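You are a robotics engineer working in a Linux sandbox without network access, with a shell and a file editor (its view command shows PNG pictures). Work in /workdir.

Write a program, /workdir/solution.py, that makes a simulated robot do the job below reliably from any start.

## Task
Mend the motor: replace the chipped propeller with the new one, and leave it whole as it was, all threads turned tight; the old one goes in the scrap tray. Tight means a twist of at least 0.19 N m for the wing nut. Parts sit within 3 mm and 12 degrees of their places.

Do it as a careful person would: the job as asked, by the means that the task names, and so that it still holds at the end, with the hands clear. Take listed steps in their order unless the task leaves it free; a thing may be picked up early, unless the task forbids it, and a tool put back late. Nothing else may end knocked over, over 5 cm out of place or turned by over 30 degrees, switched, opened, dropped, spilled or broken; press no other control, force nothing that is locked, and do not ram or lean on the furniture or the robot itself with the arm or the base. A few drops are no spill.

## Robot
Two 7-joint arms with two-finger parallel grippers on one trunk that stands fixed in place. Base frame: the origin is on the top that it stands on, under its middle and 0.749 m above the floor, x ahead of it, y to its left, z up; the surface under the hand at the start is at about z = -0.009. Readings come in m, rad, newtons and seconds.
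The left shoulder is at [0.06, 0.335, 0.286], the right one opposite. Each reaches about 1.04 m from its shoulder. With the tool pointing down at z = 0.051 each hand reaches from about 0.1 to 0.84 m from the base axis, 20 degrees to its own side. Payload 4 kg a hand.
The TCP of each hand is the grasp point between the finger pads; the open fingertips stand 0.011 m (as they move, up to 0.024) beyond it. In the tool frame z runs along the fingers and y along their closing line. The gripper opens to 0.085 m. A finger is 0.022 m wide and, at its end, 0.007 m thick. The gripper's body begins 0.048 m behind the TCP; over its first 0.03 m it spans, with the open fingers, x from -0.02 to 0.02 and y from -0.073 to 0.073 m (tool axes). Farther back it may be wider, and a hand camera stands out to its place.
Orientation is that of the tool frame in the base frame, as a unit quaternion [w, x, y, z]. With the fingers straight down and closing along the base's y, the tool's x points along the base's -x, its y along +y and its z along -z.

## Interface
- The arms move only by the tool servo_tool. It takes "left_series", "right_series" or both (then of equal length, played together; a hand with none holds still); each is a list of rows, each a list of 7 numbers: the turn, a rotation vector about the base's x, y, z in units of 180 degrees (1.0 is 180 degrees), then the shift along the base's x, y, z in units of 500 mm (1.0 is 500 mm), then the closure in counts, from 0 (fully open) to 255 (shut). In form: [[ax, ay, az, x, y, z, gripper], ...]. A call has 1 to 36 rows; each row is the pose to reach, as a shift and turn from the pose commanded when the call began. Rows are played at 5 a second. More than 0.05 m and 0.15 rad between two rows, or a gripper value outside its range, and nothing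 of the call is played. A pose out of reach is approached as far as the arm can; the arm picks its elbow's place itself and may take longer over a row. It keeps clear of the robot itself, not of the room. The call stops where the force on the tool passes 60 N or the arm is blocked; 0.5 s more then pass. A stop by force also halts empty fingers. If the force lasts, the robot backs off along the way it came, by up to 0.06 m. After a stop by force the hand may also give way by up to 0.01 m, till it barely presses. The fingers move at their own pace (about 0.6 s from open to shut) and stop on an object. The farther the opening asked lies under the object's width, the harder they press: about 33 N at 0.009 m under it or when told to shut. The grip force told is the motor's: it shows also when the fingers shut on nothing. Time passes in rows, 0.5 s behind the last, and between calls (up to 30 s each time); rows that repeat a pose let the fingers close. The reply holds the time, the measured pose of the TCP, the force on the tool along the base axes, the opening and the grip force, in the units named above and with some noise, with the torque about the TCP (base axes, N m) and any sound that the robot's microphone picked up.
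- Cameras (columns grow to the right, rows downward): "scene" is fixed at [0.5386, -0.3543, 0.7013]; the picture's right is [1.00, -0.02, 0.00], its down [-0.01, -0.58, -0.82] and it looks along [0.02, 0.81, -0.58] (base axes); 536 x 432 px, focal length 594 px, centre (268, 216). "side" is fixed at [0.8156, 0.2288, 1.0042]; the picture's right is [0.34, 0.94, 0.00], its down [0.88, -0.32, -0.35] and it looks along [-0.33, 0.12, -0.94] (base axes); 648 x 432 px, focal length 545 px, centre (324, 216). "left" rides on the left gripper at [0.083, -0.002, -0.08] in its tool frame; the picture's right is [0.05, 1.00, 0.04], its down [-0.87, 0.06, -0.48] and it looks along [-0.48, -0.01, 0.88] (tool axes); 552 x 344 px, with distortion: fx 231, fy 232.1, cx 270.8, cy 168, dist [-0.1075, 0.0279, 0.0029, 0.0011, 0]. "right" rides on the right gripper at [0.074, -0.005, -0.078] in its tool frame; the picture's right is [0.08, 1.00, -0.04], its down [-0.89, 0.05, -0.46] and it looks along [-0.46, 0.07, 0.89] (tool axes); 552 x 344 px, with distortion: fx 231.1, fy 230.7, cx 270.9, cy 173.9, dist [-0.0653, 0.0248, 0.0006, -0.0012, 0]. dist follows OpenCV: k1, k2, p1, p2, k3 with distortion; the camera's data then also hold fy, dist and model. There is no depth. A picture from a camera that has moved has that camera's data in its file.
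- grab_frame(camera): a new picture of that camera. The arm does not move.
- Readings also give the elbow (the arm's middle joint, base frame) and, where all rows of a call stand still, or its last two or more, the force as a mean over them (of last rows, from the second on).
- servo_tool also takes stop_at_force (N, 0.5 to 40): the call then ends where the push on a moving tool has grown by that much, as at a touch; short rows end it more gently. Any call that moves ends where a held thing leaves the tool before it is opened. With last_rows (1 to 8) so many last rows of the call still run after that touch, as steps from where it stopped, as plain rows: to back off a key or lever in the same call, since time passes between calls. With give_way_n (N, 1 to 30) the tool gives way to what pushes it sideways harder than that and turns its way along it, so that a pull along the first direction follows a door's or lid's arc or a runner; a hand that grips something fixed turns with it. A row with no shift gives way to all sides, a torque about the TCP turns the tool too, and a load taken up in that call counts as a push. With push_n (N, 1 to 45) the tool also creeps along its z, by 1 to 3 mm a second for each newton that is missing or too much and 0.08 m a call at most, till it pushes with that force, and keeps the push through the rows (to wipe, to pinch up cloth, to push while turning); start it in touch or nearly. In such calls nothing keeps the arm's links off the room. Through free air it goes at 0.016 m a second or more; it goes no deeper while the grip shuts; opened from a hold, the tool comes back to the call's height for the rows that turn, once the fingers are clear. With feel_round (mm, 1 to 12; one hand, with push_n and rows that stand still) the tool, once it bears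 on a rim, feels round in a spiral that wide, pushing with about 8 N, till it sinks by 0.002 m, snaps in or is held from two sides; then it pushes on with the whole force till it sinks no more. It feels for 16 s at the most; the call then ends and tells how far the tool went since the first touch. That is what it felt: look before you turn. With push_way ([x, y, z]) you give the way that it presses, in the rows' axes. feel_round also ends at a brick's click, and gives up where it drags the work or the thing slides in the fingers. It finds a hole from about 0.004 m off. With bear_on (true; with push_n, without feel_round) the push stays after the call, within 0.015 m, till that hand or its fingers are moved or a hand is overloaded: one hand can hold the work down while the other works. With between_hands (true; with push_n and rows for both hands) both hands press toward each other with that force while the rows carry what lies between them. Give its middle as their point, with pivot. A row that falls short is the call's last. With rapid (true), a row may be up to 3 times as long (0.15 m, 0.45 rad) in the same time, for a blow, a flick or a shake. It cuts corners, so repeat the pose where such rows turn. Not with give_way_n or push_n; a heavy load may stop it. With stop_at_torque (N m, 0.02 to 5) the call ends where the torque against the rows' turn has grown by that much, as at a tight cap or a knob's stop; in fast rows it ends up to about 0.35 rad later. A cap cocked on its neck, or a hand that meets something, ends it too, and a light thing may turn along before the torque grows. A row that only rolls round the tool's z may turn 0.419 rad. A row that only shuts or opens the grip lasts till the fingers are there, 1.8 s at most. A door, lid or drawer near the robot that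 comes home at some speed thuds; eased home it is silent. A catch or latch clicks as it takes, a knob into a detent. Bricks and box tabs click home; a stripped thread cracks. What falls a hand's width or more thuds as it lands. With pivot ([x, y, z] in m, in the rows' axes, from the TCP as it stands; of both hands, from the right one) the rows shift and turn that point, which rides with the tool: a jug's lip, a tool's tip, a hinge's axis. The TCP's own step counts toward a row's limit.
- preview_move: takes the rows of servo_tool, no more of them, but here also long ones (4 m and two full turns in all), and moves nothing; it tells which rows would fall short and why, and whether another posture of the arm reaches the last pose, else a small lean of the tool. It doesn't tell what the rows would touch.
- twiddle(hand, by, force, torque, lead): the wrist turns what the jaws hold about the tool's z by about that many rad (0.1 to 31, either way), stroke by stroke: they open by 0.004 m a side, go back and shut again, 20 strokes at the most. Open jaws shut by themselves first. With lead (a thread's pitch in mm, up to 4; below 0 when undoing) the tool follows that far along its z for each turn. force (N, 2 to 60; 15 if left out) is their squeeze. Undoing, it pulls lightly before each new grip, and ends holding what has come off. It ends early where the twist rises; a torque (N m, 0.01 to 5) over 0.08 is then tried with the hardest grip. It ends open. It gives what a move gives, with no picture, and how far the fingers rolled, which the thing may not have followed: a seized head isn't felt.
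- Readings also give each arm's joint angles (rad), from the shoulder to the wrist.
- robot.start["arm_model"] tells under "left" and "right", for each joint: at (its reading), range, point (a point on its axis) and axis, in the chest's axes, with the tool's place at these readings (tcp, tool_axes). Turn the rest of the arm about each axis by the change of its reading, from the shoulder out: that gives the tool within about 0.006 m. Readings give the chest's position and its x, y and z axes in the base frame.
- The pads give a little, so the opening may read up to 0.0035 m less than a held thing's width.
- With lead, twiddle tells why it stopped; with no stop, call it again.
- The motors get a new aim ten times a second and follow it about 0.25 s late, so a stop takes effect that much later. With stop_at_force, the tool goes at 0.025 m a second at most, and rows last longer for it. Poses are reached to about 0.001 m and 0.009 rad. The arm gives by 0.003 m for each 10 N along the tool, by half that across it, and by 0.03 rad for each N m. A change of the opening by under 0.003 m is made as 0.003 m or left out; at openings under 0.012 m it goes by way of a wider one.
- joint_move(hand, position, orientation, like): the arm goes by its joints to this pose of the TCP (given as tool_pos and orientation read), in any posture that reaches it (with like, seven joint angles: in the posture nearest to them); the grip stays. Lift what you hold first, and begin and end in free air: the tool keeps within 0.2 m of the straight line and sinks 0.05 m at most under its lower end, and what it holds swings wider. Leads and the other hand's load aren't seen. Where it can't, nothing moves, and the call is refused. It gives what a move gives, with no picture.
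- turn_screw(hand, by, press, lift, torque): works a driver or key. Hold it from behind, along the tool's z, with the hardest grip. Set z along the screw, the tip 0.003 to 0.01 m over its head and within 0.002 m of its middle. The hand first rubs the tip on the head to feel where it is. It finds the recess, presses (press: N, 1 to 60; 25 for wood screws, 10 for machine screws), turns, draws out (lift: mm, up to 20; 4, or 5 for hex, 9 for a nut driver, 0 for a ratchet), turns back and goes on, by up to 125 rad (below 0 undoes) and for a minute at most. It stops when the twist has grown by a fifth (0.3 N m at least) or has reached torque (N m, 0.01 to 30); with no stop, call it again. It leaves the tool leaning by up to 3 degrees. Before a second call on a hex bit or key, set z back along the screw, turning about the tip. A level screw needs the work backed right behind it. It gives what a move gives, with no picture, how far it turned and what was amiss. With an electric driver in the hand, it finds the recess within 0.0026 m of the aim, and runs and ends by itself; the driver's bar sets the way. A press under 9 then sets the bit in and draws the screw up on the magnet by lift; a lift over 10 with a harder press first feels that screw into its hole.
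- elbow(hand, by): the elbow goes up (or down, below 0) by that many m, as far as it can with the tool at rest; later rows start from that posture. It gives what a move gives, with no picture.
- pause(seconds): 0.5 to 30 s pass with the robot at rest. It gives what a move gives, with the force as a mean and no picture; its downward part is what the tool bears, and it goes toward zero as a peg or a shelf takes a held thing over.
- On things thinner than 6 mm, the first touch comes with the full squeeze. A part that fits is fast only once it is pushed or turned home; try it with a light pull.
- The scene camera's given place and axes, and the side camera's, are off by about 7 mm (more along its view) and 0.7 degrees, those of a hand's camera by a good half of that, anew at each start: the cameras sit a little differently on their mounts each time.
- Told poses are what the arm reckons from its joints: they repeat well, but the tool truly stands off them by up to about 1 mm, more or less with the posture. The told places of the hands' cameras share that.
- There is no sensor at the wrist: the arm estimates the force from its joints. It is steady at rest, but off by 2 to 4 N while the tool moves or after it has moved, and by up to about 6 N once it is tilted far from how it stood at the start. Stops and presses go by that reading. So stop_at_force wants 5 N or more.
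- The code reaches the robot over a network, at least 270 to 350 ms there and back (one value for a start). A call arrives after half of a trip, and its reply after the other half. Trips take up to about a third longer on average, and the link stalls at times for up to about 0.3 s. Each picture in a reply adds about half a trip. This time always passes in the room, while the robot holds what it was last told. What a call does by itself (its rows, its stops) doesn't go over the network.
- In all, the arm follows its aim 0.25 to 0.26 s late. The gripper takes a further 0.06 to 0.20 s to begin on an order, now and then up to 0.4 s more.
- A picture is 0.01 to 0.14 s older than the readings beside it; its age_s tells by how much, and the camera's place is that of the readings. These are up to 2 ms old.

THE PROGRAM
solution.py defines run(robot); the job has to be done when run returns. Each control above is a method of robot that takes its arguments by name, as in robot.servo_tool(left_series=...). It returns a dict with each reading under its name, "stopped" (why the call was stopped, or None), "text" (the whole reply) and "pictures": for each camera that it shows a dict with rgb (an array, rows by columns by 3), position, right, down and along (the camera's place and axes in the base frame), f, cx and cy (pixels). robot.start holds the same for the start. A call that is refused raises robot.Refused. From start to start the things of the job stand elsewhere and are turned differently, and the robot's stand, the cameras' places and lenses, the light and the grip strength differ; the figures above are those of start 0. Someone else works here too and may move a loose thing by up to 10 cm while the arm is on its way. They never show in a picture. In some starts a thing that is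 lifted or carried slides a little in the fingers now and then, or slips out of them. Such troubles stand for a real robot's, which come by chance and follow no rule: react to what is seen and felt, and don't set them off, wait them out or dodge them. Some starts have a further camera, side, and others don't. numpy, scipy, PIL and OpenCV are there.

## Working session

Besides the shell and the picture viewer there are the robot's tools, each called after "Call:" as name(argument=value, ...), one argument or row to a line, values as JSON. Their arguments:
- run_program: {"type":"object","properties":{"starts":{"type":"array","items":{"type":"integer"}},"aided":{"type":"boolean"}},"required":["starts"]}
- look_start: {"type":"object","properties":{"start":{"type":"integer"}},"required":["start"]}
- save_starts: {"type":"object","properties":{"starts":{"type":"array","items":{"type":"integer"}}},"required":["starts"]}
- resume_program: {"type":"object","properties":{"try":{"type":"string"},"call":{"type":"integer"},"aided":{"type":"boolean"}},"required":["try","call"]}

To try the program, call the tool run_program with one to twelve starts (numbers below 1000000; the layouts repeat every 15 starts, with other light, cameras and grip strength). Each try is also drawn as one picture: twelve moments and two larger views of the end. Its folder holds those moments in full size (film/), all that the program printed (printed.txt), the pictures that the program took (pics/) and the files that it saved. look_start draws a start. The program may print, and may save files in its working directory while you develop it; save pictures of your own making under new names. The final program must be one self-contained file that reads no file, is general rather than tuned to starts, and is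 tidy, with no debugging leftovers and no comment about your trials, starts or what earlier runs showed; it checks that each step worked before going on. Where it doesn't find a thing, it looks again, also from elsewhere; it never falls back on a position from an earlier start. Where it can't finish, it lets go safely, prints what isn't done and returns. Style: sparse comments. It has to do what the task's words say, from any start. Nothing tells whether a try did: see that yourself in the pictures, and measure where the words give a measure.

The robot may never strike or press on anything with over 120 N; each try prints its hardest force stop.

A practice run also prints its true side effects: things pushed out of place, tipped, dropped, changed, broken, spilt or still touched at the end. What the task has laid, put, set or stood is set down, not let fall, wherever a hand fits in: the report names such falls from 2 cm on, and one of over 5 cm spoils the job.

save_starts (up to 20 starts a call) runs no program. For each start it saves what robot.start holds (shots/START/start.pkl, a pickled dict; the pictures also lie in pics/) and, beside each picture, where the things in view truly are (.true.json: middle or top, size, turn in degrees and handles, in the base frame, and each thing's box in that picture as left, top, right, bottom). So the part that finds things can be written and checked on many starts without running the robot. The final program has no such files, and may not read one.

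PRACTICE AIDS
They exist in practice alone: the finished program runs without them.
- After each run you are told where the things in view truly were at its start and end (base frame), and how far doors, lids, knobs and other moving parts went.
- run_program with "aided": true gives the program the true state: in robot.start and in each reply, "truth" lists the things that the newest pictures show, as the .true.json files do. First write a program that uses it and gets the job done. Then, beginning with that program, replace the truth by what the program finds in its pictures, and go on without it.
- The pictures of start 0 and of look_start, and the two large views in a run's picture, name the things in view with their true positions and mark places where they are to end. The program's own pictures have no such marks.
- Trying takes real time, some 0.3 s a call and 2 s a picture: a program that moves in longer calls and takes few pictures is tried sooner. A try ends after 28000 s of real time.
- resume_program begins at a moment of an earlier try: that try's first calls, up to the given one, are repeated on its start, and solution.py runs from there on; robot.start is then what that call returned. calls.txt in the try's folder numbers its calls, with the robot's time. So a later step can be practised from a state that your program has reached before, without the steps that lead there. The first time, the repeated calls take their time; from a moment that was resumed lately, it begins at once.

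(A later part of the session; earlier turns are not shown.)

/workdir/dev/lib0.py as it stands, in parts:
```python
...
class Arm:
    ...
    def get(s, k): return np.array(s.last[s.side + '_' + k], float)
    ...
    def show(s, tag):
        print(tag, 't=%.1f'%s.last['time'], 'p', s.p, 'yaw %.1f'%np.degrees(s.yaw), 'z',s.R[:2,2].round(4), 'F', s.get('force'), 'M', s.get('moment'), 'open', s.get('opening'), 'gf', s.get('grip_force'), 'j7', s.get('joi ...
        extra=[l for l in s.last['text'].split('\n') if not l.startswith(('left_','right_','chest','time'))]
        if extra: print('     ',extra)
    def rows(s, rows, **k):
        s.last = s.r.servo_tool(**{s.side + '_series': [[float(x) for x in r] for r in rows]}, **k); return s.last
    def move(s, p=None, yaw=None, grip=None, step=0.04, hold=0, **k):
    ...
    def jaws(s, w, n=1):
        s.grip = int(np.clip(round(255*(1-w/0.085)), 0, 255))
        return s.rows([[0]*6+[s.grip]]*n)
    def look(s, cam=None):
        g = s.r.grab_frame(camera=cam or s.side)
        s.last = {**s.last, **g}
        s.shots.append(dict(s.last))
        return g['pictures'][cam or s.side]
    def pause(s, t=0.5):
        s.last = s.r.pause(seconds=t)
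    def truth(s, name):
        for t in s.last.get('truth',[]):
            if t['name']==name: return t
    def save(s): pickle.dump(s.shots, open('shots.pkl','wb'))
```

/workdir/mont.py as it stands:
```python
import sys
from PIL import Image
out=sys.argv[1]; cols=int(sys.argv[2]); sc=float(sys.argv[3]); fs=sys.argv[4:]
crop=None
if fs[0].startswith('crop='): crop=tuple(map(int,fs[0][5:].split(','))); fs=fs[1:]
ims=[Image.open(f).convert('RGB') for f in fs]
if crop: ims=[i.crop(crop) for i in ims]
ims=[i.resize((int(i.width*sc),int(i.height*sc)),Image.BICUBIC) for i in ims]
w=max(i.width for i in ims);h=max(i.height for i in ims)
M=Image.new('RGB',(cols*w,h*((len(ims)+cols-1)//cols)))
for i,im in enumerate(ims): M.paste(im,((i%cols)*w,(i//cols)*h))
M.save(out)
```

View /workdir/v/a.png

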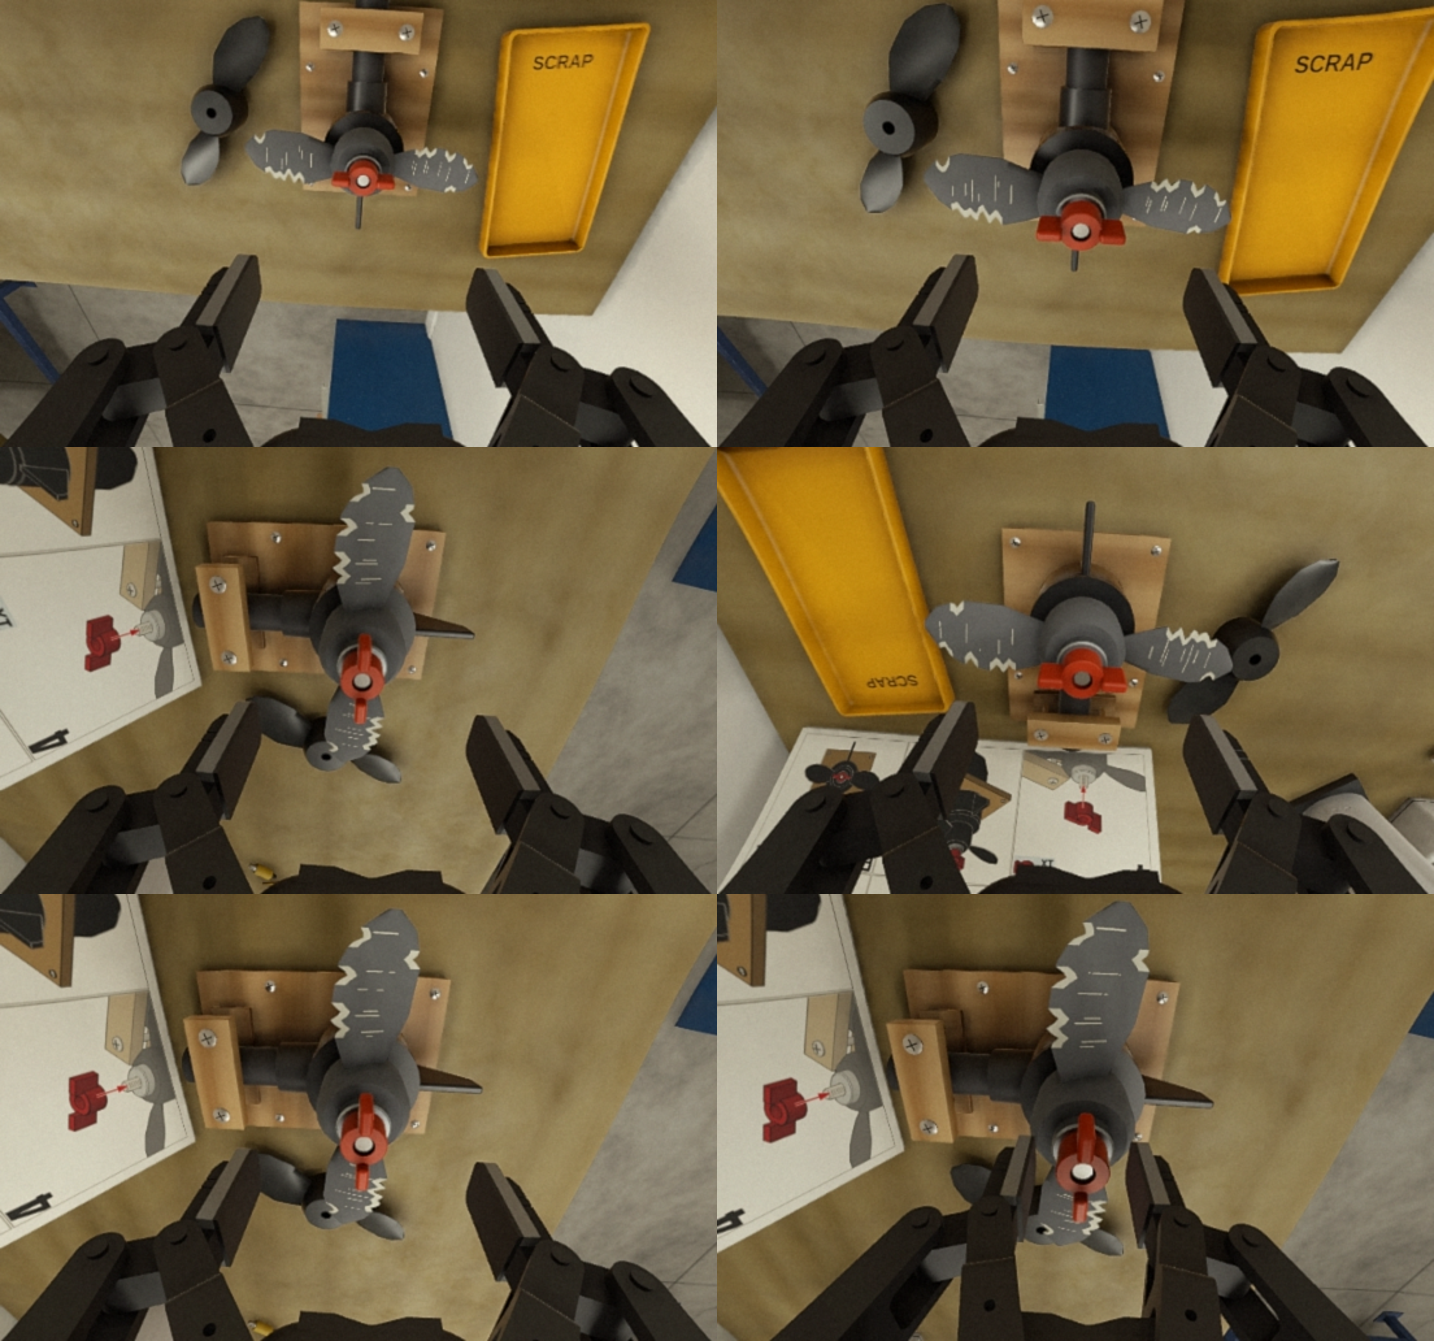

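```bash
cd /workdir; sed -i "s/if not l.startswith(('left_','right_','chest','time'))/if not l.startswith(('left_','right_','chest','time','left joints','right joints'))/" dev/lib0.py
cat > dev/e2.py <<'E'
def run(robot):
    a = Arm(robot, 'left')
    T = {t['name']: t for t in robot.start['truth']}
    n = np.array(T['wing nut']['centre']); ny = np.radians(T['wing nut']['yaw'])
    z0=T['new propeller']['foot_top_z'][0]
    S=lambda h: np.array([n[0],n[1],z0+h])
    y=ny+np.pi/2
    a.move(S(0.19), y, grip=60,hold=2); a.show('over')
    a.move(S(0.141), y, step=0.015,hold=2); a.show('down')
    a.look()
    a.jaws(0.0); a.show('shut'); a.look()
    a.jaws(0.052); a.show('open')
    for i in range(5):
        a.last=robot.twiddle(hand='left',by=-12.0 if i else -3.14,lead=-1.5,torque=0.6); a.show('tw')
        print({k:v for k,v in a.last.items() if k!='text' and not k.startswith(('left_','right_','chest'))})
        a.look(); print(a.truth('wing nut'))
        if a.get('grip_force')>3: break
    a.save()
E
cat dev/lib0.py dev/e2.py > solution.py
```

```text
(no output)
```

Call:
run_program(
  starts=[0],
  aided=true,
)

```text
start 0: the program ran to its end; ended at 228 s after 14 calls; force stops 0; side effects: tp nut is still touched; picture: runs/004_start0/film.png
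truly, at the start (base frame, m): new propeller middle [0.381, 0.322, 0.008], turned -70.0 degrees; zinc anode washer middle [0.505, 0.412, 0.099], turned 46.0 degrees; wing nut middle [0.505, 0.412, 0.114], turned 46.0 degrees; chipped propeller middle [0.505, 0.412, 0.078], turned 46.0 degrees; scrap tray top [0.649, 0.559, -0.006], turned 54.0 degrees; leaflet middle [0.399, 0.677, 0.123], turned 47.0 degrees; yellow plug middle [0.092, 0.183, -0.002], turned 9.0 degrees
truly, at the end (base frame, m): new propeller middle [0.381, 0.322, 0.008], turned -70.0 degrees; zinc anode washer middle [0.505, 0.412, 0.099], turned 46.0 degrees; wing nut middle [0.505, 0.411, 0.128], turned 121.0 degrees; chipped propeller middle [0.505, 0.412, 0.078], turned 46.0 degrees; scrap tray top [0.649, 0.559, -0.006], turned 54.0 degrees; scrap tray middle [0.649, 0.559, 0.002], turned 54.0 degrees; leaflet middle [0.399, 0.677, 0.123], turned 47.0 degrees; yellow plug middle [0.092, 0.183, -0.002], turned 9.0 degrees
31]}, {'name': 'chipped propeller', 'centre': [0.505, 0.412, 0.078], 'size': [0.196, 0.052, 0.034], 'yaw': 46.0, 'tilt': 0, 'foot_top_z': [0.061, 0.095]}, {'name': 'scrap tray', 'top': [0.649, 0.559, -0.006], 'size': [0.12, 0.24], 'yaw': 54.0}, {'name': 'scrap tray', 'centre': [0.649, 0.559, 0.002], 'size': [0.13, 0.25, 0.022], 'yaw': 54.0, 'tilt': 0, 'foot_top_z': [-0.009, 0.013]}, {'name': 'leaflet', 'centre': [0.399, 0.677, 0.123], 'size': [0.42, 0.193, 0.265], 'yaw': 47.0, 'tilt': 0, 'foot_top_z': [-0.009, 0.256]}, {'name': 'yellow plug', 'centre': [0.092, 0.183, -0.002], 'size': [0.016, 0.016, 0.042], 'yaw': 9.0, 'tilt': 90, 'foot_top_z': [-0.012, 0.008]}], 'pictures': {}}
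{'name': 'wing nut', 'centre': [0.505, 0.412, 0.121], 'size': [0.044, 0.022, 0.021], 'yaw': 161.0, 'tilt': 0, 'foot_top_z': [0.11, 0.131]}
tw t=227.0 p [0.5046 0.4113 0.1481] yaw 30.7 z [-0.0002  0.0082] F [0.1 1.6 0.4] M [ 0.16 -0.06  0.09] open 0.044 gf 32.4 j7 -2.899 stop it has come off its thread and is still held []
      ['fingers rolled: -11.868', 'strokes: 5', 'stopped: it has come off its thread and is still held']
{'stopped': 'it has come off its thread and is still held', 'time': 227.0, 'fingers rolled': -11.868, 'strokes': 5, 'truth': [{'name': 'new propeller', 'centre': [0.381, 0.322, 0.008], 'size': [0.196, 0.052, 0.034], 'yaw': -70.0, 'tilt': 0, 'foot_top_z': [-0.009, 0.025]}, {'name': 'zinc anode washer', 'centre': [0.505, 0.412, 0.099], 'size': [0.028, 0.028, 0.009], 'yaw': 46.0, 'tilt': 0, 'foot_top_z': [0.095, 0.104]}, {'name': 'wing nut', 'centre': [0.505, 0.411, 0.128], 'size': [0.044, 0.022, 0.021], 'yaw': 121.0, 'tilt': 0, 'foot_top_z': [0.118, 0.139]}, {'name': 'chipped propeller', 'centre': [0.505, 0.412, 0.078], 'size': [0.196, 0.052, 0.034], 'yaw': 46.0, 'tilt': 0, 'foot_top_z': [0.061, 0.095]}, {'name': 'scrap tray', 'top': [0.649, 0.559, -0.006], 'size': [0.12, 0.24], 'yaw': 54.0}, {'name': 'scrap tray', 'centre': [0.649, 0.559, 0.002], 'size': [0.13, 0.25, 0.022], 'yaw': 54.0, 'tilt': 0, 'foot_top_z': [-0.009, 0.013]}, {'name': 'leaflet', 'centre': [0.399, 0.677, 0.123], 'size': [0.42, 0.193, 0.265], 'yaw': 47.0, 'tilt': 0, 'foot_top_z': [-0.009, 0.256]}, {'name': 'yellow plug', 'centre': [0.092, 0.183, -0.002], 'size': [0.016, 0.016, 0.042], 'yaw': 9.0, 'tilt': 90, 'foot_top_z': [-0.012, 0.008]}], 'pictures': {}}
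{'name': 'wing nut', 'centre': [0.505, 0.411, 0.128], 'size': [0.044, 0.022, 0.021], 'yaw': 121.0, 'tilt': 0, 'foot_top_z': [0.118, 0.139]}
```

```bash
cd /workdir; grep -v "^{'stopped" runs/004_start0/printed.txt; python3 mont.py v/a.png 3 2.5 crop=180,130,380,300 $(ls runs/004_start0/pics/*left.png | tail -n +2)
```

```text
over t=6.7 p [0.5052 0.4121 0.1806] yaw 135.8 z [-0.003   0.0034] F [-0.1  0.   2.2] M [0.09 0.09 0.09] open 0.0652 gf 0.0 j7 0.867 stop None []
down t=8.8 p [0.5047 0.4123 0.1323] yaw 136.4 z [ 0.0059 -0.0067] F [-0.6 -1.1  1.2] M [0.14 0.08 0.13] open 0.0652 gf 0.1 j7 0.857 stop None []
shut t=11.2 p [0.5046 0.4119 0.1326] yaw 136.5 z [ 0.0004 -0.0045] F [-1.  -0.5  0.7] M [0.08 0.08 0.12] open 0.044 gf 32.4 j7 0.853 stop None []
open t=13.0 p [0.5045 0.4119 0.1325] yaw 136.5 z [ 0.0004 -0.0045] F [-1.3 -0.2  0.5] M [0.09 0.05 0.13] open 0.0528 gf 0.0 j7 0.853 stop None []
tw t=25.6 p [0.5046 0.4117 0.1336] yaw -44.1 z [ 0.0056 -0.0023] F [-1.   0.2  1.6] M [ 0.12 -0.11  0.16] open 0.0648 gf 0.1 j7 -1.766 stop None []
      ['fingers rolled: -3.142', 'strokes: 2']
{'name': 'wing nut', 'centre': [0.505, 0.412, 0.115], 'size': [0.044, 0.022, 0.021], 'yaw': -134.0, 'tilt': 0, 'foot_top_z': [0.105, 0.126]}
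tw t=95.9 p [0.5044 0.4116 0.137 ] yaw -76.2 z [ 0.0044 -0.0009] F [-0.8  0.5  0.5] M [ 0.1  -0.13  0.16] open 0.0648 gf 0.1 j7 -1.292 stop None []
      ['fingers rolled: -12.008', 'strokes: 5']
{'name': 'wing nut', 'centre': [0.505, 0.412, 0.118], 'size': [0.044, 0.022, 0.021], 'yaw': -166.0, 'tilt': 0, 'foot_top_z': [0.107, 0.128]}
tw t=169.3 p [0.5043 0.4115 0.1403] yaw -109.1 z [0.0044 0.0007] F [-0.2 -0.2  1.1] M [0.14 0.15 0.27] open 0.0648 gf 0.0 j7 -0.834 stop None []
      ['fingers rolled: -12.008', 'strokes: 6']
{'name': 'wing nut', 'centre': [0.505, 0.412, 0.121], 'size': [0.044, 0.022, 0.021], 'yaw': 161.0, 'tilt': 0, 'foot_top_z': [0.11, 0.131]}
tw t=227.0 p [0.5046 0.4113 0.1481] yaw 30.7 z [-0.0002  0.0082] F [0.1 1.6 0.4] M [ 0.16 -0.06  0.09] open 0.044 gf 32.4 j7 -2.899 stop it has come off its thread and is still held []
      ['fingers rolled: -11.868', 'strokes: 5', 'stopped: it has come off its thread and is still held']
{'name': 'wing nut', 'centre': [0.505, 0.411, 0.128], 'size': [0.044, 0.022, 0.021], 'yaw': 121.0, 'tilt': 0, 'foot_top_z': [0.118, 0.139]}
```

View /workdir/v/a.png

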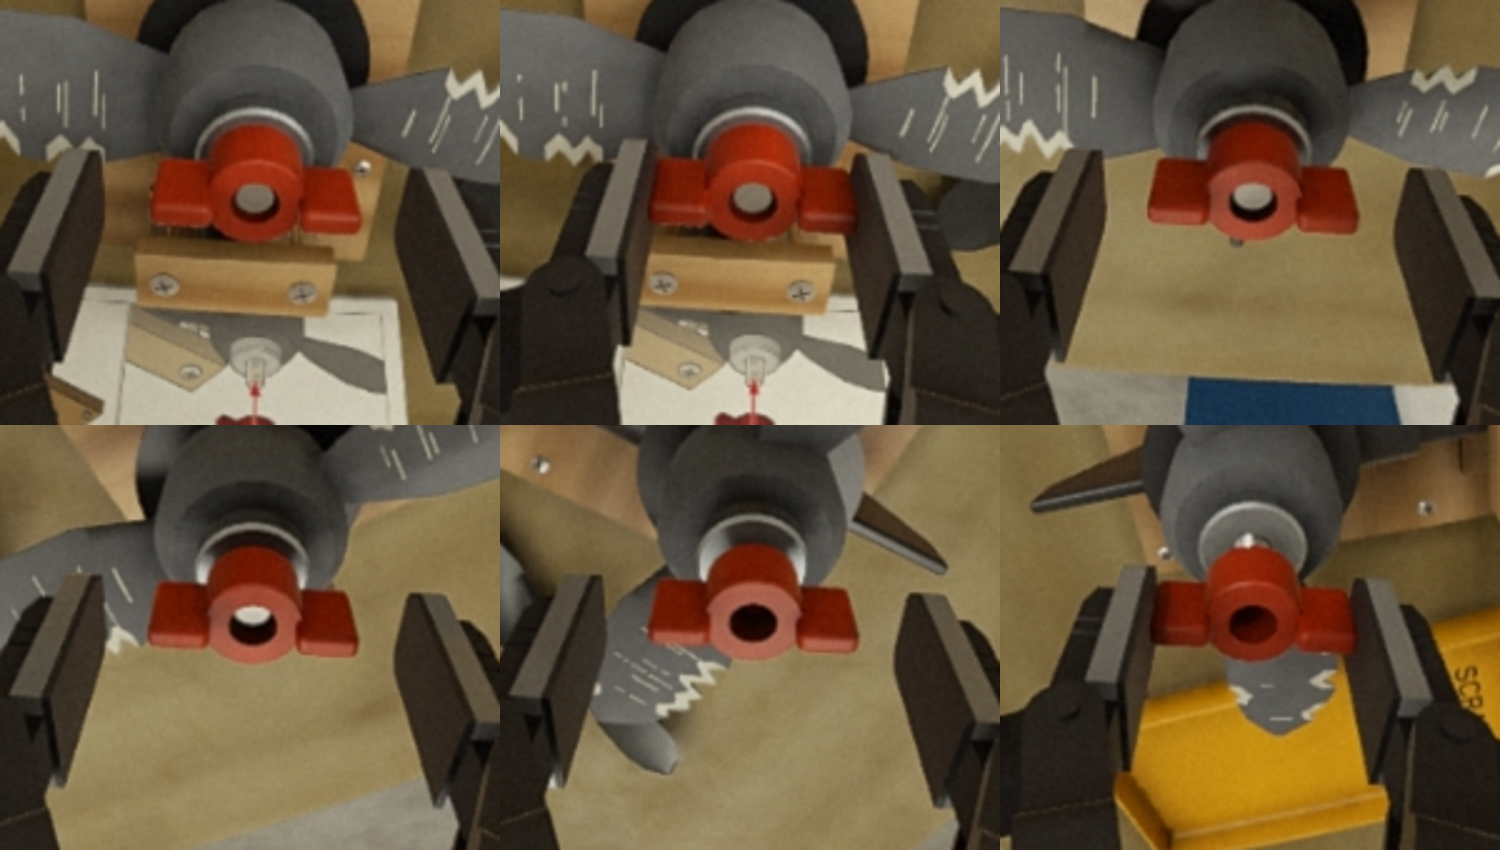

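```bash
cd /workdir; tail -3 runs/004_start0/calls.txt
cat > dev/e3.py <<'E'
def run(robot):
    a = Arm(robot, 'left')
    n = np.array([0.5046,0.4116]); z0=-0.009; py=np.radians(46)
    S=lambda h,q=n: np.array([q[0],q[1],z0+h])
    def tr(*names):
        a.look()
        for x in names: print('   ',a.truth(x))
    a.move(S(0.19),step=0.01); a.show('lift'); tr('wing nut')
    N=[0.42,0.20]; W=[0.48,0.24]
    a.move(S(0.19,N),np.radians(180)); a.move(S(0.04,N),hold=2); a.show('above'); tr('wing nut')
    a.move(S(0.02,N),step=0.002,stop_at_force=6); a.show('touch'); tr('wing nut')
    a.jaws(0.06); a.show('open'); tr('wing nut')
    a.move(S(0.07,N)); tr('wing nut')
    a.move(S(0.19,N)); a.move(S(0.19),py+np.pi,grip=120,hold=2); tr()
    a.move(S(0.130),step=0.01,hold=2); a.show('at washer'); tr()
    a.jaws(0); a.show('shut'); tr('zinc anode washer')
    a.move(S(0.18),step=0.005); a.show('lift'); tr('zinc anode washer')
    a.move(S(0.19,W),np.radians(180)); a.move(S(0.04,W),hold=2); a.show('above')
    a.move(S(0.02,W),step=0.002,stop_at_force=6); a.show('touch'); tr('zinc anode washer')
    a.jaws(0.05); a.show('open')
    a.move(S(0.07,W)); tr('zinc anode washer')
    a.move(S(0.19,W)); a.move(S(0.19),py+np.pi,grip=30,hold=2); tr()
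    a.move(S(0.100),step=0.01,hold=2); a.show('at prop'); tr()
    a.jaws(0); a.show('shut'); tr('chipped propeller')
    a.move(S(0.11),step=0.002); a.show('lift')
    a.move(S(0.19),step=0.005); a.show('lift'); tr('chipped propeller')
    Y=[0.649,0.559]
    a.move(S(0.19,Y),np.radians(144)); a.move(S(0.05,Y),hold=2); a.show('above')
    a.move(S(0.02,Y),step=0.002,stop_at_force=6); a.show('touch'); tr('chipped propeller')
    a.jaws(0.07); a.move(S(0.2,Y)); tr('chipped propeller')
    a.move(S(0.2),py+np.pi/2,grip=0,hold=2); a.move(S(0.14),hold=2); tr()
    a.move(S(0.14),py+np.pi,hold=2); tr()
    a.move(S(0.10),py+np.pi,hold=2); tr()
    a.move(S(0.2))
    a.save()
E
cat dev/lib0.py dev/e3.py > solution.py
```

```text
12 169.7 s grab_frame
13 227.0 s twiddle
14 227.3 s grab_frame
```

Call:
resume_program(
  try="runs/004_start0",
  call=13,
  aided=true,
)

```text
start 0: the program ran to its end; ended at 311 s after 52 calls; force stops 0; side effects: none; picture: runs/005_start0/film.png
truly, at the start (base frame, m): new propeller middle [0.381, 0.322, 0.008], turned -70.0 degrees; zinc anode washer middle [0.505, 0.412, 0.099], turned 46.0 degrees; wing nut middle [0.505, 0.412, 0.114], turned 46.0 degrees; chipped propeller middle [0.505, 0.412, 0.078], turned 46.0 degrees; scrap tray top [0.649, 0.559, -0.006], turned 54.0 degrees; leaflet middle [0.399, 0.677, 0.123], turned 47.0 degrees; yellow plug middle [0.092, 0.183, -0.002], turned 9.0 degrees
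truly, at the end (base frame, m): new propeller middle [0.38, 0.325, 0.008], turned -73.0 degrees; zinc anode washer middle [0.48, 0.241, -0.005], turned 0.0 degrees; wing nut middle [0.421, 0.2, 0.001], turned -90.0 degrees; chipped propeller middle [0.65, 0.558, 0.012], turned -35.0 degrees; scrap tray top [0.649, 0.559, -0.006], turned 54.0 degrees; scrap tray middle [0.649, 0.559, 0.002], turned 54.0 degrees; leaflet middle [0.399, 0.677, 0.123], turned 47.0 degrees; yellow plug middle [0.092, 0.183, -0.002], turned 9.0 degrees
e row's line, as far along as the tool got []
      ["stopped in row 10 (left hand): the force on the tool changed by as much as was asked; the commanded pose now lies on the row's line, as far along as the tool got"]
    {'name': 'zinc anode washer', 'centre': [0.48, 0.241, -0.005], 'size': [0.028, 0.028, 0.009], 'yaw': 0.0, 'tilt': 0, 'foot_top_z': [-0.009, 0.0]}
open t=266.6 p [0.4799 0.2408 0.0172] yaw -179.8 z [-0.002 -0.004] F [-0.4  0.5  1.9] M [0.03 0.13 0.31] open 0.0496 gf 0.0 j7 -0.087 stop None []
    {'name': 'zinc anode washer', 'centre': [0.48, 0.241, -0.005], 'size': [0.028, 0.028, 0.009], 'yaw': 0.0, 'tilt': 0, 'foot_top_z': [-0.009, 0.0]}
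at prop t=275.9 p [0.5041 0.411  0.0912] yaw -134.2 z [-0.0018 -0.0008] F [ 0.1 -1.1  3.3] M [0.06 0.07 0.56] open 0.0756 gf 0.1 j7 -0.38 stop None []
shut t=278.3 p [0.5043 0.411  0.0913] yaw -134.2 z [-0.0018 -0.0008] F [ 0.4 -1.3  3.4] M [0.08 0.07 0.55] open 0.052 gf 32.6 j7 -0.38 stop None []
    {'name': 'chipped propeller', 'centre': [0.505, 0.411, 0.078], 'size': [0.196, 0.052, 0.034], 'yaw': 46.0, 'tilt': 0, 'foot_top_z': [0.06, 0.095]}
lift t=280.6 p [0.5044 0.4117 0.1006] yaw -134.2 z [-0.0018 -0.0008] F [ 0.1  0.6 -2.1] M [-0.15  0.18  0.33] open 0.052 gf 32.6 j7 -0.387 stop None []
lift t=284.9 p [0.5045 0.4116 0.1814] yaw -134.2 z [-0.0018 -0.0008] F [-0.8  0.1 -1.1] M [ 0.04 -0.03  0.18] open 0.052 gf 32.7 j7 -0.44 stop None []
    {'name': 'chipped propeller', 'centre': [0.505, 0.412, 0.168], 'size': [0.196, 0.052, 0.034], 'yaw': 46.0, 'tilt': 0, 'foot_top_z': [0.151, 0.185]}
above t=290.4 p [0.6495 0.5593 0.0414] yaw 144.3 z [0.005  0.0026] F [ 0.6 -0.5 -0.2] M [0.31 0.1  0.25] open 0.052 gf 32.7 j7 1.011 stop None []
touch t=293.7 p [0.6493 0.5583 0.0254] yaw 144.3 z [0.005  0.0026] F [-1.4 -1.   0.6] M [ 0.28 -0.3   0.24] open 0.052 gf 32.1 j7 1.011 stop stopped in row 12 (left hand): the force on the tool changed by as much as was asked; the commanded pose now lies on the row's line, as far along as the tool got []
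      ["stopped in row 12 (left hand): the force on the tool changed by as much as was asked; the commanded pose now lies on the row's line, as far along as the tool got"]
    {'name': 'chipped propeller', 'centre': [0.65, 0.558, 0.012], 'size': [0.196, 0.052, 0.034], 'yaw': -35.0, 'tilt': 0, 'foot_top_z': [-0.005, 0.029]}
    {'name': 'chipped propeller', 'centre': [0.65, 0.558, 0.012], 'size': [0.196, 0.052, 0.034], 'yaw': -35.0, 'tilt': 0, 'foot_top_z': [-0.005, 0.029]}
```

```bash
cd /workdir; grep -v "^      \[" runs/005_start0/printed.txt | cut -c1-190 | head -22; ls runs/005_start0/pics/*left.png | wc -l;  python3 mont.py v/a.png 5 1.7 crop=180,110,380,290 $(ls runs/005_start0/pics/*left.png | tail -n 19)
```

```text
lift t=228.6 p [0.505  0.4112 0.1817] yaw 30.7 z [-0.0002  0.0082] F [ 0.8  0.  -1. ] M [0.24 0.13 0.07] open 0.044 gf 32.9 j7 -2.939 stop None []
    {'name': 'wing nut', 'centre': [0.505, 0.411, 0.162], 'size': [0.044, 0.022, 0.021], 'yaw': 121.0, 'tilt': 0, 'foot_top_z': [0.151, 0.172]}
above t=237.5 p [0.4196 0.1992 0.0308] yaw 179.8 z [-0.    -0.004] F [-0.7 -2.3  2. ] M [0.4  0.02 0.3 ] open 0.044 gf 32.3 j7 -0.237 stop None []
    {'name': 'wing nut', 'centre': [0.42, 0.199, 0.012], 'size': [0.044, 0.022, 0.021], 'yaw': -90.0, 'tilt': 0, 'foot_top_z': [0.001, 0.022]}
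touch t=240.4 p [0.4204 0.1997 0.0205] yaw 179.8 z [ 0.002 -0.004] F [-0.8  0.8  3. ] M [-0.04  0.18  0.22] open 0.044 gf 33.3 j7 -0.232 stop stopped in row 8 (left hand): the force on the t
    {'name': 'wing nut', 'centre': [0.421, 0.2, 0.001], 'size': [0.044, 0.022, 0.021], 'yaw': -90.0, 'tilt': 0, 'foot_top_z': [-0.01, 0.012]}
open t=242.2 p [0.4205 0.1997 0.0204] yaw 179.8 z [ 0.002 -0.004] F [-0.5  0.5  2.5] M [-0.02  0.17  0.21] open 0.06 gf 0.1 j7 -0.232 stop None []
    {'name': 'wing nut', 'centre': [0.421, 0.2, 0.001], 'size': [0.044, 0.022, 0.021], 'yaw': -90.0, 'tilt': 0, 'foot_top_z': [-0.009, 0.012]}
    {'name': 'wing nut', 'centre': [0.421, 0.2, 0.001], 'size': [0.044, 0.022, 0.021], 'yaw': -90.0, 'tilt': 0, 'foot_top_z': [-0.009, 0.012]}
at washer t=251.5 p [0.5044 0.4117 0.121 ] yaw -133.8 z [-0.0045  0.0003] F [-0.2 -0.2  1.2] M [ 0.21 -0.05  0.07] open 0.0448 gf 0.2 j7 -0.408 stop None []
shut t=253.5 p [0.5045 0.4117 0.1212] yaw -133.8 z [-0.0045  0.0003] F [-0.1 -0.3  1.5] M [ 0.21 -0.01  0.08] open 0.028 gf 32.3 j7 -0.408 stop None []
    {'name': 'zinc anode washer', 'centre': [0.504, 0.412, 0.099], 'size': [0.028, 0.028, 0.009], 'yaw': 46.0, 'tilt': 0, 'foot_top_z': [0.095, 0.104]}
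lift t=257.0 p [0.5047 0.4116 0.1714] yaw -133.8 z [-0.0045  0.0003] F [-0.3 -0.3 -0.4] M [ 0.24 -0.09  0.12] open 0.028 gf 32.9 j7 -0.44 stop None []
    {'name': 'zinc anode washer', 'centre': [0.505, 0.412, 0.149], 'size': [0.028, 0.028, 0.009], 'yaw': 46.0, 'tilt': 0, 'foot_top_z': [0.144, 0.153]}
above t=261.8 p [0.4804 0.2414 0.0317] yaw -179.8 z [ 0.    -0.004] F [-0.9  1.   1.6] M [-0.27 -0.14  0.16] open 0.028 gf 33.1 j7 -0.089 stop None []
touch t=264.7 p [0.4798 0.2407 0.0173] yaw -179.8 z [-0.002 -0.004] F [-0.6  0.4  2.3] M [0.04 0.15 0.31] open 0.028 gf 33.1 j7 -0.087 stop stopped in row 10 (left hand): the force on the to
    {'name': 'zinc anode washer', 'centre': [0.48, 0.241, -0.005], 'size': [0.028, 0.028, 0.009], 'yaw': 0.0, 'tilt': 0, 'foot_top_z': [-0.009, 0.0]}
open t=266.6 p [0.4799 0.2408 0.0172] yaw -179.8 z [-0.002 -0.004] F [-0.4  0.5  1.9] M [0.03 0.13 0.31] open 0.0496 gf 0.0 j7 -0.087 stop None []
    {'name': 'zinc anode washer', 'centre': [0.48, 0.241, -0.005], 'size': [0.028, 0.028, 0.009], 'yaw': 0.0, 'tilt': 0, 'foot_top_z': [-0.009, 0.0]}
at prop t=275.9 p [0.5041 0.411  0.0912] yaw -134.2 z [-0.0018 -0.0008] F [ 0.1 -1.1  3.3] M [0.06 0.07 0.56] open 0.0756 gf 0.1 j7 -0.38 stop None []
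shut t=278.3 p [0.5043 0.411  0.0913] yaw -134.2 z [-0.0018 -0.0008] F [ 0.4 -1.3  3.4] M [0.08 0.07 0.55] open 0.052 gf 32.6 j7 -0.38 stop None []
    {'name': 'chipped propeller', 'centre': [0.505, 0.411, 0.078], 'size': [0.196, 0.052, 0.034], 'yaw': 46.0, 'tilt': 0, 'foot_top_z': [0.06, 0.095]}
20
```

View /workdir/v/a.png

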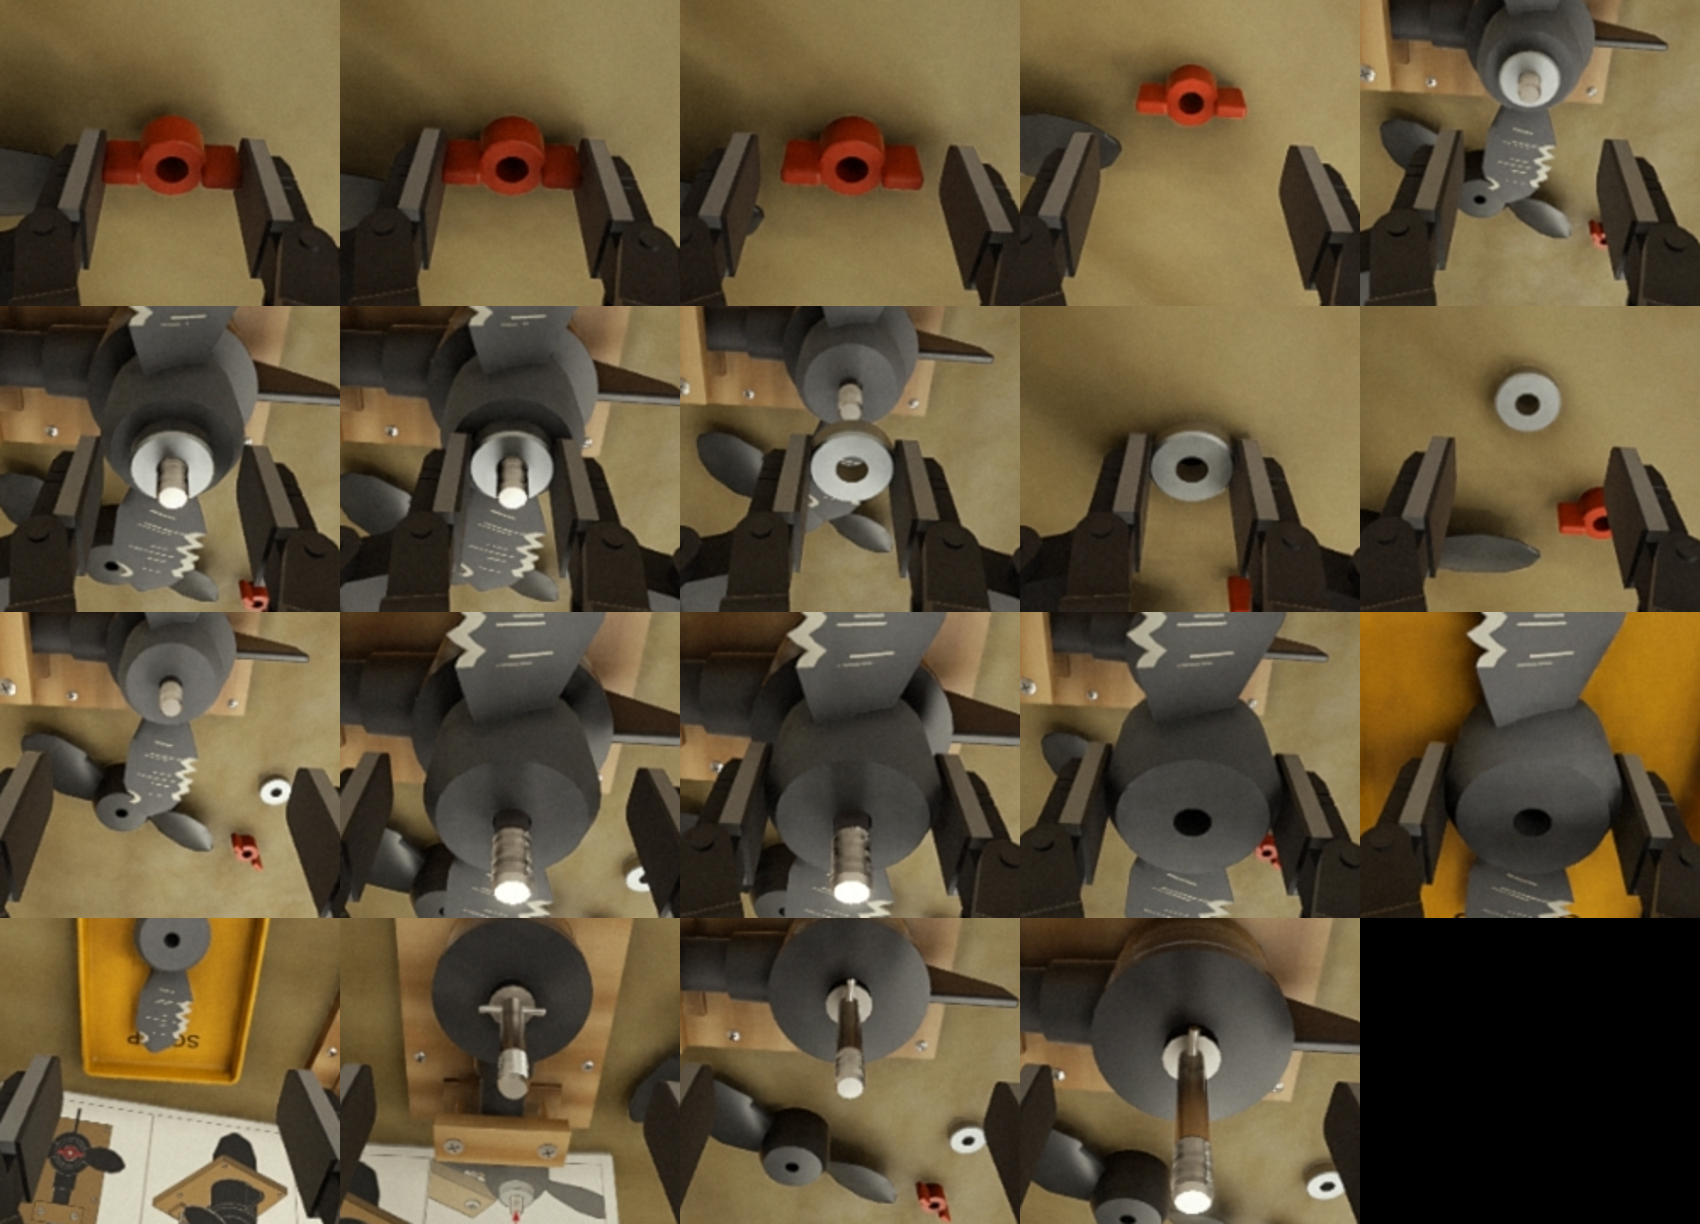

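```bash
cd /workdir; sed -i "s/'stop', s.last\['stopped'\], list(s.last.get('pictures',{})))/'stop', str(s.last['stopped'])[:110])/; s/'left joints','right joints'))/'left joints','right joints','stopped'))/" dev/lib0.py
cat > dev/e4.py <<'E'
def run(robot):
    a = Arm(robot, 'left')
    n = np.array([0.5046,0.4116]); z0=-0.009; py=np.radians(46)
    S=lambda h,q=n: np.array([q[0],q[1],z0+h])
    def tr(*names):
        a.look()
        for x in names: t=a.truth(x); print('   ',t and (t['centre'],t['yaw'],t['tilt'],t['foot_top_z']))
    N=[0.4205,0.1997]; W=[0.4799,0.2408]; P=[0.380,0.325]
    a.move(S(0.2,P),np.radians(107),grip=30); a.move(S(0.08,P),hold=2); tr()
    a.move(S(0.031,P),step=0.01,hold=2); tr(); a.jaws(0); a.show('shut'); tr('new propeller')
    a.move(S(0.19,P)); a.move(S(0.19),py+np.pi); a.move(S(0.168),py+np.pi,hold=2); a.show('above'); tr('new propeller')
    a.move(S(0.095),step=0.002,stop_at_force=8); a.show('touch'); tr('new propeller')
    a.pause(); a.show('pause')
    a.jaws(0.07); tr('new propeller'); a.move(S(0.19))
    a.move(S(0.19,W),np.pi,grip=110); a.move(S(0.05,W),hold=2); a.move(S(0.0265,W),step=0.008,hold=2); a.jaws(0); a.show('shut'); tr('zinc anode washer')
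    a.move(S(0.19,W)); a.move(S(0.19),py+np.pi); a.move(S(0.16,n+[0.003,0]),py+np.pi,hold=2); a.show('above'); tr('zinc anode washer')
    a.move(S(0.125,n+[0.003,0]),step=0.002,stop_at_force=6); a.show('touch'); tr('zinc anode washer')
    a.rows([[0]*6+[255]]*3,push_n=10,feel_round=5); a.show('feel'); tr('zinc anode washer')
    a.move(S(0.125,a.p),step=0.002,stop_at_force=6); a.show('touch'); tr('zinc anode washer')
    a.jaws(0.05); tr('zinc anode washer'); a.move(S(0.19))
    a.move(S(0.19,N),np.pi,grip=70); a.move(S(0.05,N),hold=2); a.move(S(0.030,N),step=0.008,hold=2); a.jaws(0); a.show('shut'); tr('wing nut')
    a.move(S(0.19,N)); a.move(S(0.19),py+np.pi); a.move(S(0.165),py+np.pi,hold=2); a.show('above'); tr('wing nut')
    a.move(S(0.14),step=0.002,stop_at_force=6); a.show('touch'); tr('wing nut')
    for i in range(3):
        a.last=robot.twiddle(hand='left',by=25,lead=1.5,torque=0.3); a.show('tw'); tr('wing nut')
        if a.last['stopped']: break
    a.save()
E
cat dev/lib0.py dev/e4.py > solution.py
```

```text
(no output)
```

Call:
resume_program(
  try="runs/005_start0",
  call=52,
  aided=true,
)

```text
start 0: the program ran to its end; ended at 572 s after 53 calls; force stops 0; side effects: tp nut is still touched; picture: runs/006_start0/film.png
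truly, at the start (base frame, m): new propeller middle [0.381, 0.322, 0.008], turned -70.0 degrees; zinc anode washer middle [0.505, 0.412, 0.099], turned 46.0 degrees; wing nut middle [0.505, 0.412, 0.114], turned 46.0 degrees; chipped propeller middle [0.505, 0.412, 0.078], turned 46.0 degrees; scrap tray top [0.649, 0.559, -0.006], turned 54.0 degrees; leaflet middle [0.399, 0.677, 0.123], turned 47.0 degrees; yellow plug middle [0.092, 0.183, -0.002], turned 9.0 degrees
truly, at the end (base frame, m): new propeller middle [0.505, 0.411, 0.078], turned 46.0 degrees; zinc anode washer middle [0.504, 0.412, 0.099], turned 47.0 degrees; wing nut middle [0.505, 0.412, 0.114], turned 68.0 degrees; chipped propeller middle [0.637, 0.548, 0.012], turned -35.0 degrees; scrap tray top [0.649, 0.559, -0.006], turned 54.0 degrees; scrap tray middle [0.649, 0.559, 0.002], turned 54.0 degrees; leaflet middle [0.399, 0.677, 0.123], turned 47.0 degrees; yellow plug middle [0.092, 0.183, -0.002], turned 9.0 degrees
uch t=341.0 p [0.5075 0.4115 0.1439] yaw -133.8 z [ 0.0008 -0.0018] F [-0.7  0.   2. ] M [0.11 0.1  0.35] open 0.028 gf 33.1 j7 -0.478 stop stopped in row 7 (left hand): the force on the tool changed by as much as was asked; the commanded pose now li
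    ([0.508, 0.411, 0.121], 47.0, 0, [0.116, 0.126])
feel t=347.1 p [0.504  0.4121 0.1219] yaw -133.8 z [0.0018 0.0008] F [-0.3 -0.3  2.5] M [ 0.09 -0.12  0.33] open 0.028 gf 32.0 j7 -0.466 stop stopped in row 3 (left hand): it sank and bears again, or is held from two sides; the commanded pose is now th
      ['the left tool went since the first touch: [-0.0038, 0.0006, -0.0221]']
    ([0.504, 0.412, 0.099], 47.0, 0, [0.095, 0.104])
touch t=349.1 p [0.5043 0.4121 0.1219] yaw -133.8 z [ 0.0045 -0.0003] F [-1.   0.6  2.3] M [-0.03 -0.3   0.27] open 0.028 gf 32.9 j7 -0.466 stop stopped in row 3 (left hand): the force on the tool changed by as much as was asked; the commanded pose now li
    ([0.504, 0.412, 0.099], 47.0, 0, [0.095, 0.104])
    ([0.504, 0.412, 0.099], 47.0, 0, [0.095, 0.104])
shut t=360.6 p [0.4203 0.1997 0.0209] yaw -179.8 z [-0.002  0.002] F [-0.6  1.2  2.1] M [ 0.04 -0.07  0.24] open 0.044 gf 32.5 j7 -0.356 stop None
    ([0.421, 0.2, 0.001], -90.0, 0, [-0.01, 0.012])
above t=368.0 p [0.5046 0.4124 0.1556] yaw -133.8 z [-0.0018 -0.0008] F [ 0.3 -1.6  1.8] M [0.34 0.1  0.27] open 0.044 gf 33.5 j7 -0.482 stop None
    ([0.505, 0.412, 0.136], -44.0, 0, [0.125, 0.146])
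touch t=370.8 p [0.5054 0.4123 0.1464] yaw -133.8 z [-0.0018 -0.0008] F [-0.3  0.1  0. ] M [0.13 0.05 0.39] open 0.044 gf 32.9 j7 -0.478 stop stopped in row 7 (left hand): the force on the tool changed by as much as was asked; the commanded pose now li
    ([0.505, 0.412, 0.126], -44.0, 1, [0.116, 0.137])
tw t=436.9 p [0.505  0.4112 0.144 ] yaw -23.9 z [0.0044 0.0113] F [ 0.4 -1.  -0.4] M [0.2  0.12 0.13] open 0.0648 gf 0.1 j7 3.058 stop None
      ['fingers rolled: 16.93', 'strokes: 6']
    ([0.505, 0.412, 0.12], 64.0, 0, [0.11, 0.131])
tw t=498.6 p [0.5046 0.4116 0.1421] yaw -24.1 z [0.0021 0.0098] F [ 0.6 -0.6  0.3] M [0.32 0.3  0.21] open 0.0648 gf 0.1 j7 3.053 stop None
      ['fingers rolled: 12.566', 'strokes: 5']
    ([0.505, 0.412, 0.117], 64.0, 0, [0.107, 0.128])
tw t=571.1 p [0.5044 0.4117 0.1362] yaw 39.9 z [ 0.0096 -0.0029] F [-0.5 -0.5  0.7] M [ 0.01 -0.08  0.34] open 0.0212 gf 32.4 j7 2.124 stop the grip shut on nothing
      ['fingers rolled: 11.886', 'strokes: 5']
    ([0.505, 0.412, 0.114], 68.0, 0, [0.104, 0.125])
```

```bash
cd /workdir; cat runs/006_start0/printed.txt | cut -c1-190 | head -14; python3 mont.py v/a.png 5 1.7 crop=180,110,380,290 $(ls runs/006_start0/pics/*left.png | tail -n 18 | sed -n '1,5p;14,18p')
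```

```text
shut t=302.0 p [0.3794 0.3251 0.0216] yaw 106.7 z [-0.0044  0.0008] F [0.8 0.7 1.5] M [-0.12  0.27  0.36] open 0.052 gf 32.5 j7 1.044 stop None
    ([0.379, 0.325, 0.008], -73.0, 0, [-0.009, 0.025])
above t=309.4 p [0.5039 0.412  0.1597] yaw -133.8 z [0.0018 0.0008] F [ 0.6 -2.  -0.3] M [0.32 0.17 0.39] open 0.052 gf 32.9 j7 -0.48 stop None
    ([0.504, 0.412, 0.145], 46.0, 0, [0.128, 0.163])
touch t=319.1 p [0.505  0.4117 0.0917] yaw -133.8 z [0.0018 0.0008] F [-0.3  0.1  1.1] M [ 0.1  -0.09  0.21] open 0.052 gf 32.7 j7 -0.449 stop stopped in row 5 (left hand): the force on the 
    ([0.505, 0.411, 0.078], 46.0, 0, [0.06, 0.095])
pause t=321.0 p [0.505  0.4117 0.0917] yaw -133.8 z [0.0018 0.0008] F [-0.1  0.1  1.1] M [ 0.1  -0.08  0.2 ] open 0.052 gf 32.7 j7 -0.449 stop None
    ([0.505, 0.411, 0.078], 46.0, 0, [0.061, 0.095])
shut t=332.1 p [0.4799 0.2416 0.018 ] yaw 179.9 z [ 0. -0.] F [0.1 0.5 2.1] M [0.05 0.15 0.28] open 0.028 gf 32.4 j7 -0.183 stop None
    ([0.48, 0.241, -0.005], 0.0, 0, [-0.009, 0.0])
above t=338.2 p [0.5075 0.4111 0.1507] yaw -133.7 z [ 0.0008 -0.0018] F [-1.  -1.3  2. ] M [ 0.44 -0.15  0.27] open 0.028 gf 32.5 j7 -0.482 stop None
    ([0.508, 0.411, 0.128], 47.0, 0, [0.123, 0.132])
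touch t=341.0 p [0.5075 0.4115 0.1439] yaw -133.8 z [ 0.0008 -0.0018] F [-0.7  0.   2. ] M [0.11 0.1  0.35] open 0.028 gf 33.1 j7 -0.478 stop stopped in row 7 (left hand): the force on the t
    ([0.508, 0.411, 0.121], 47.0, 0, [0.116, 0.126])
```

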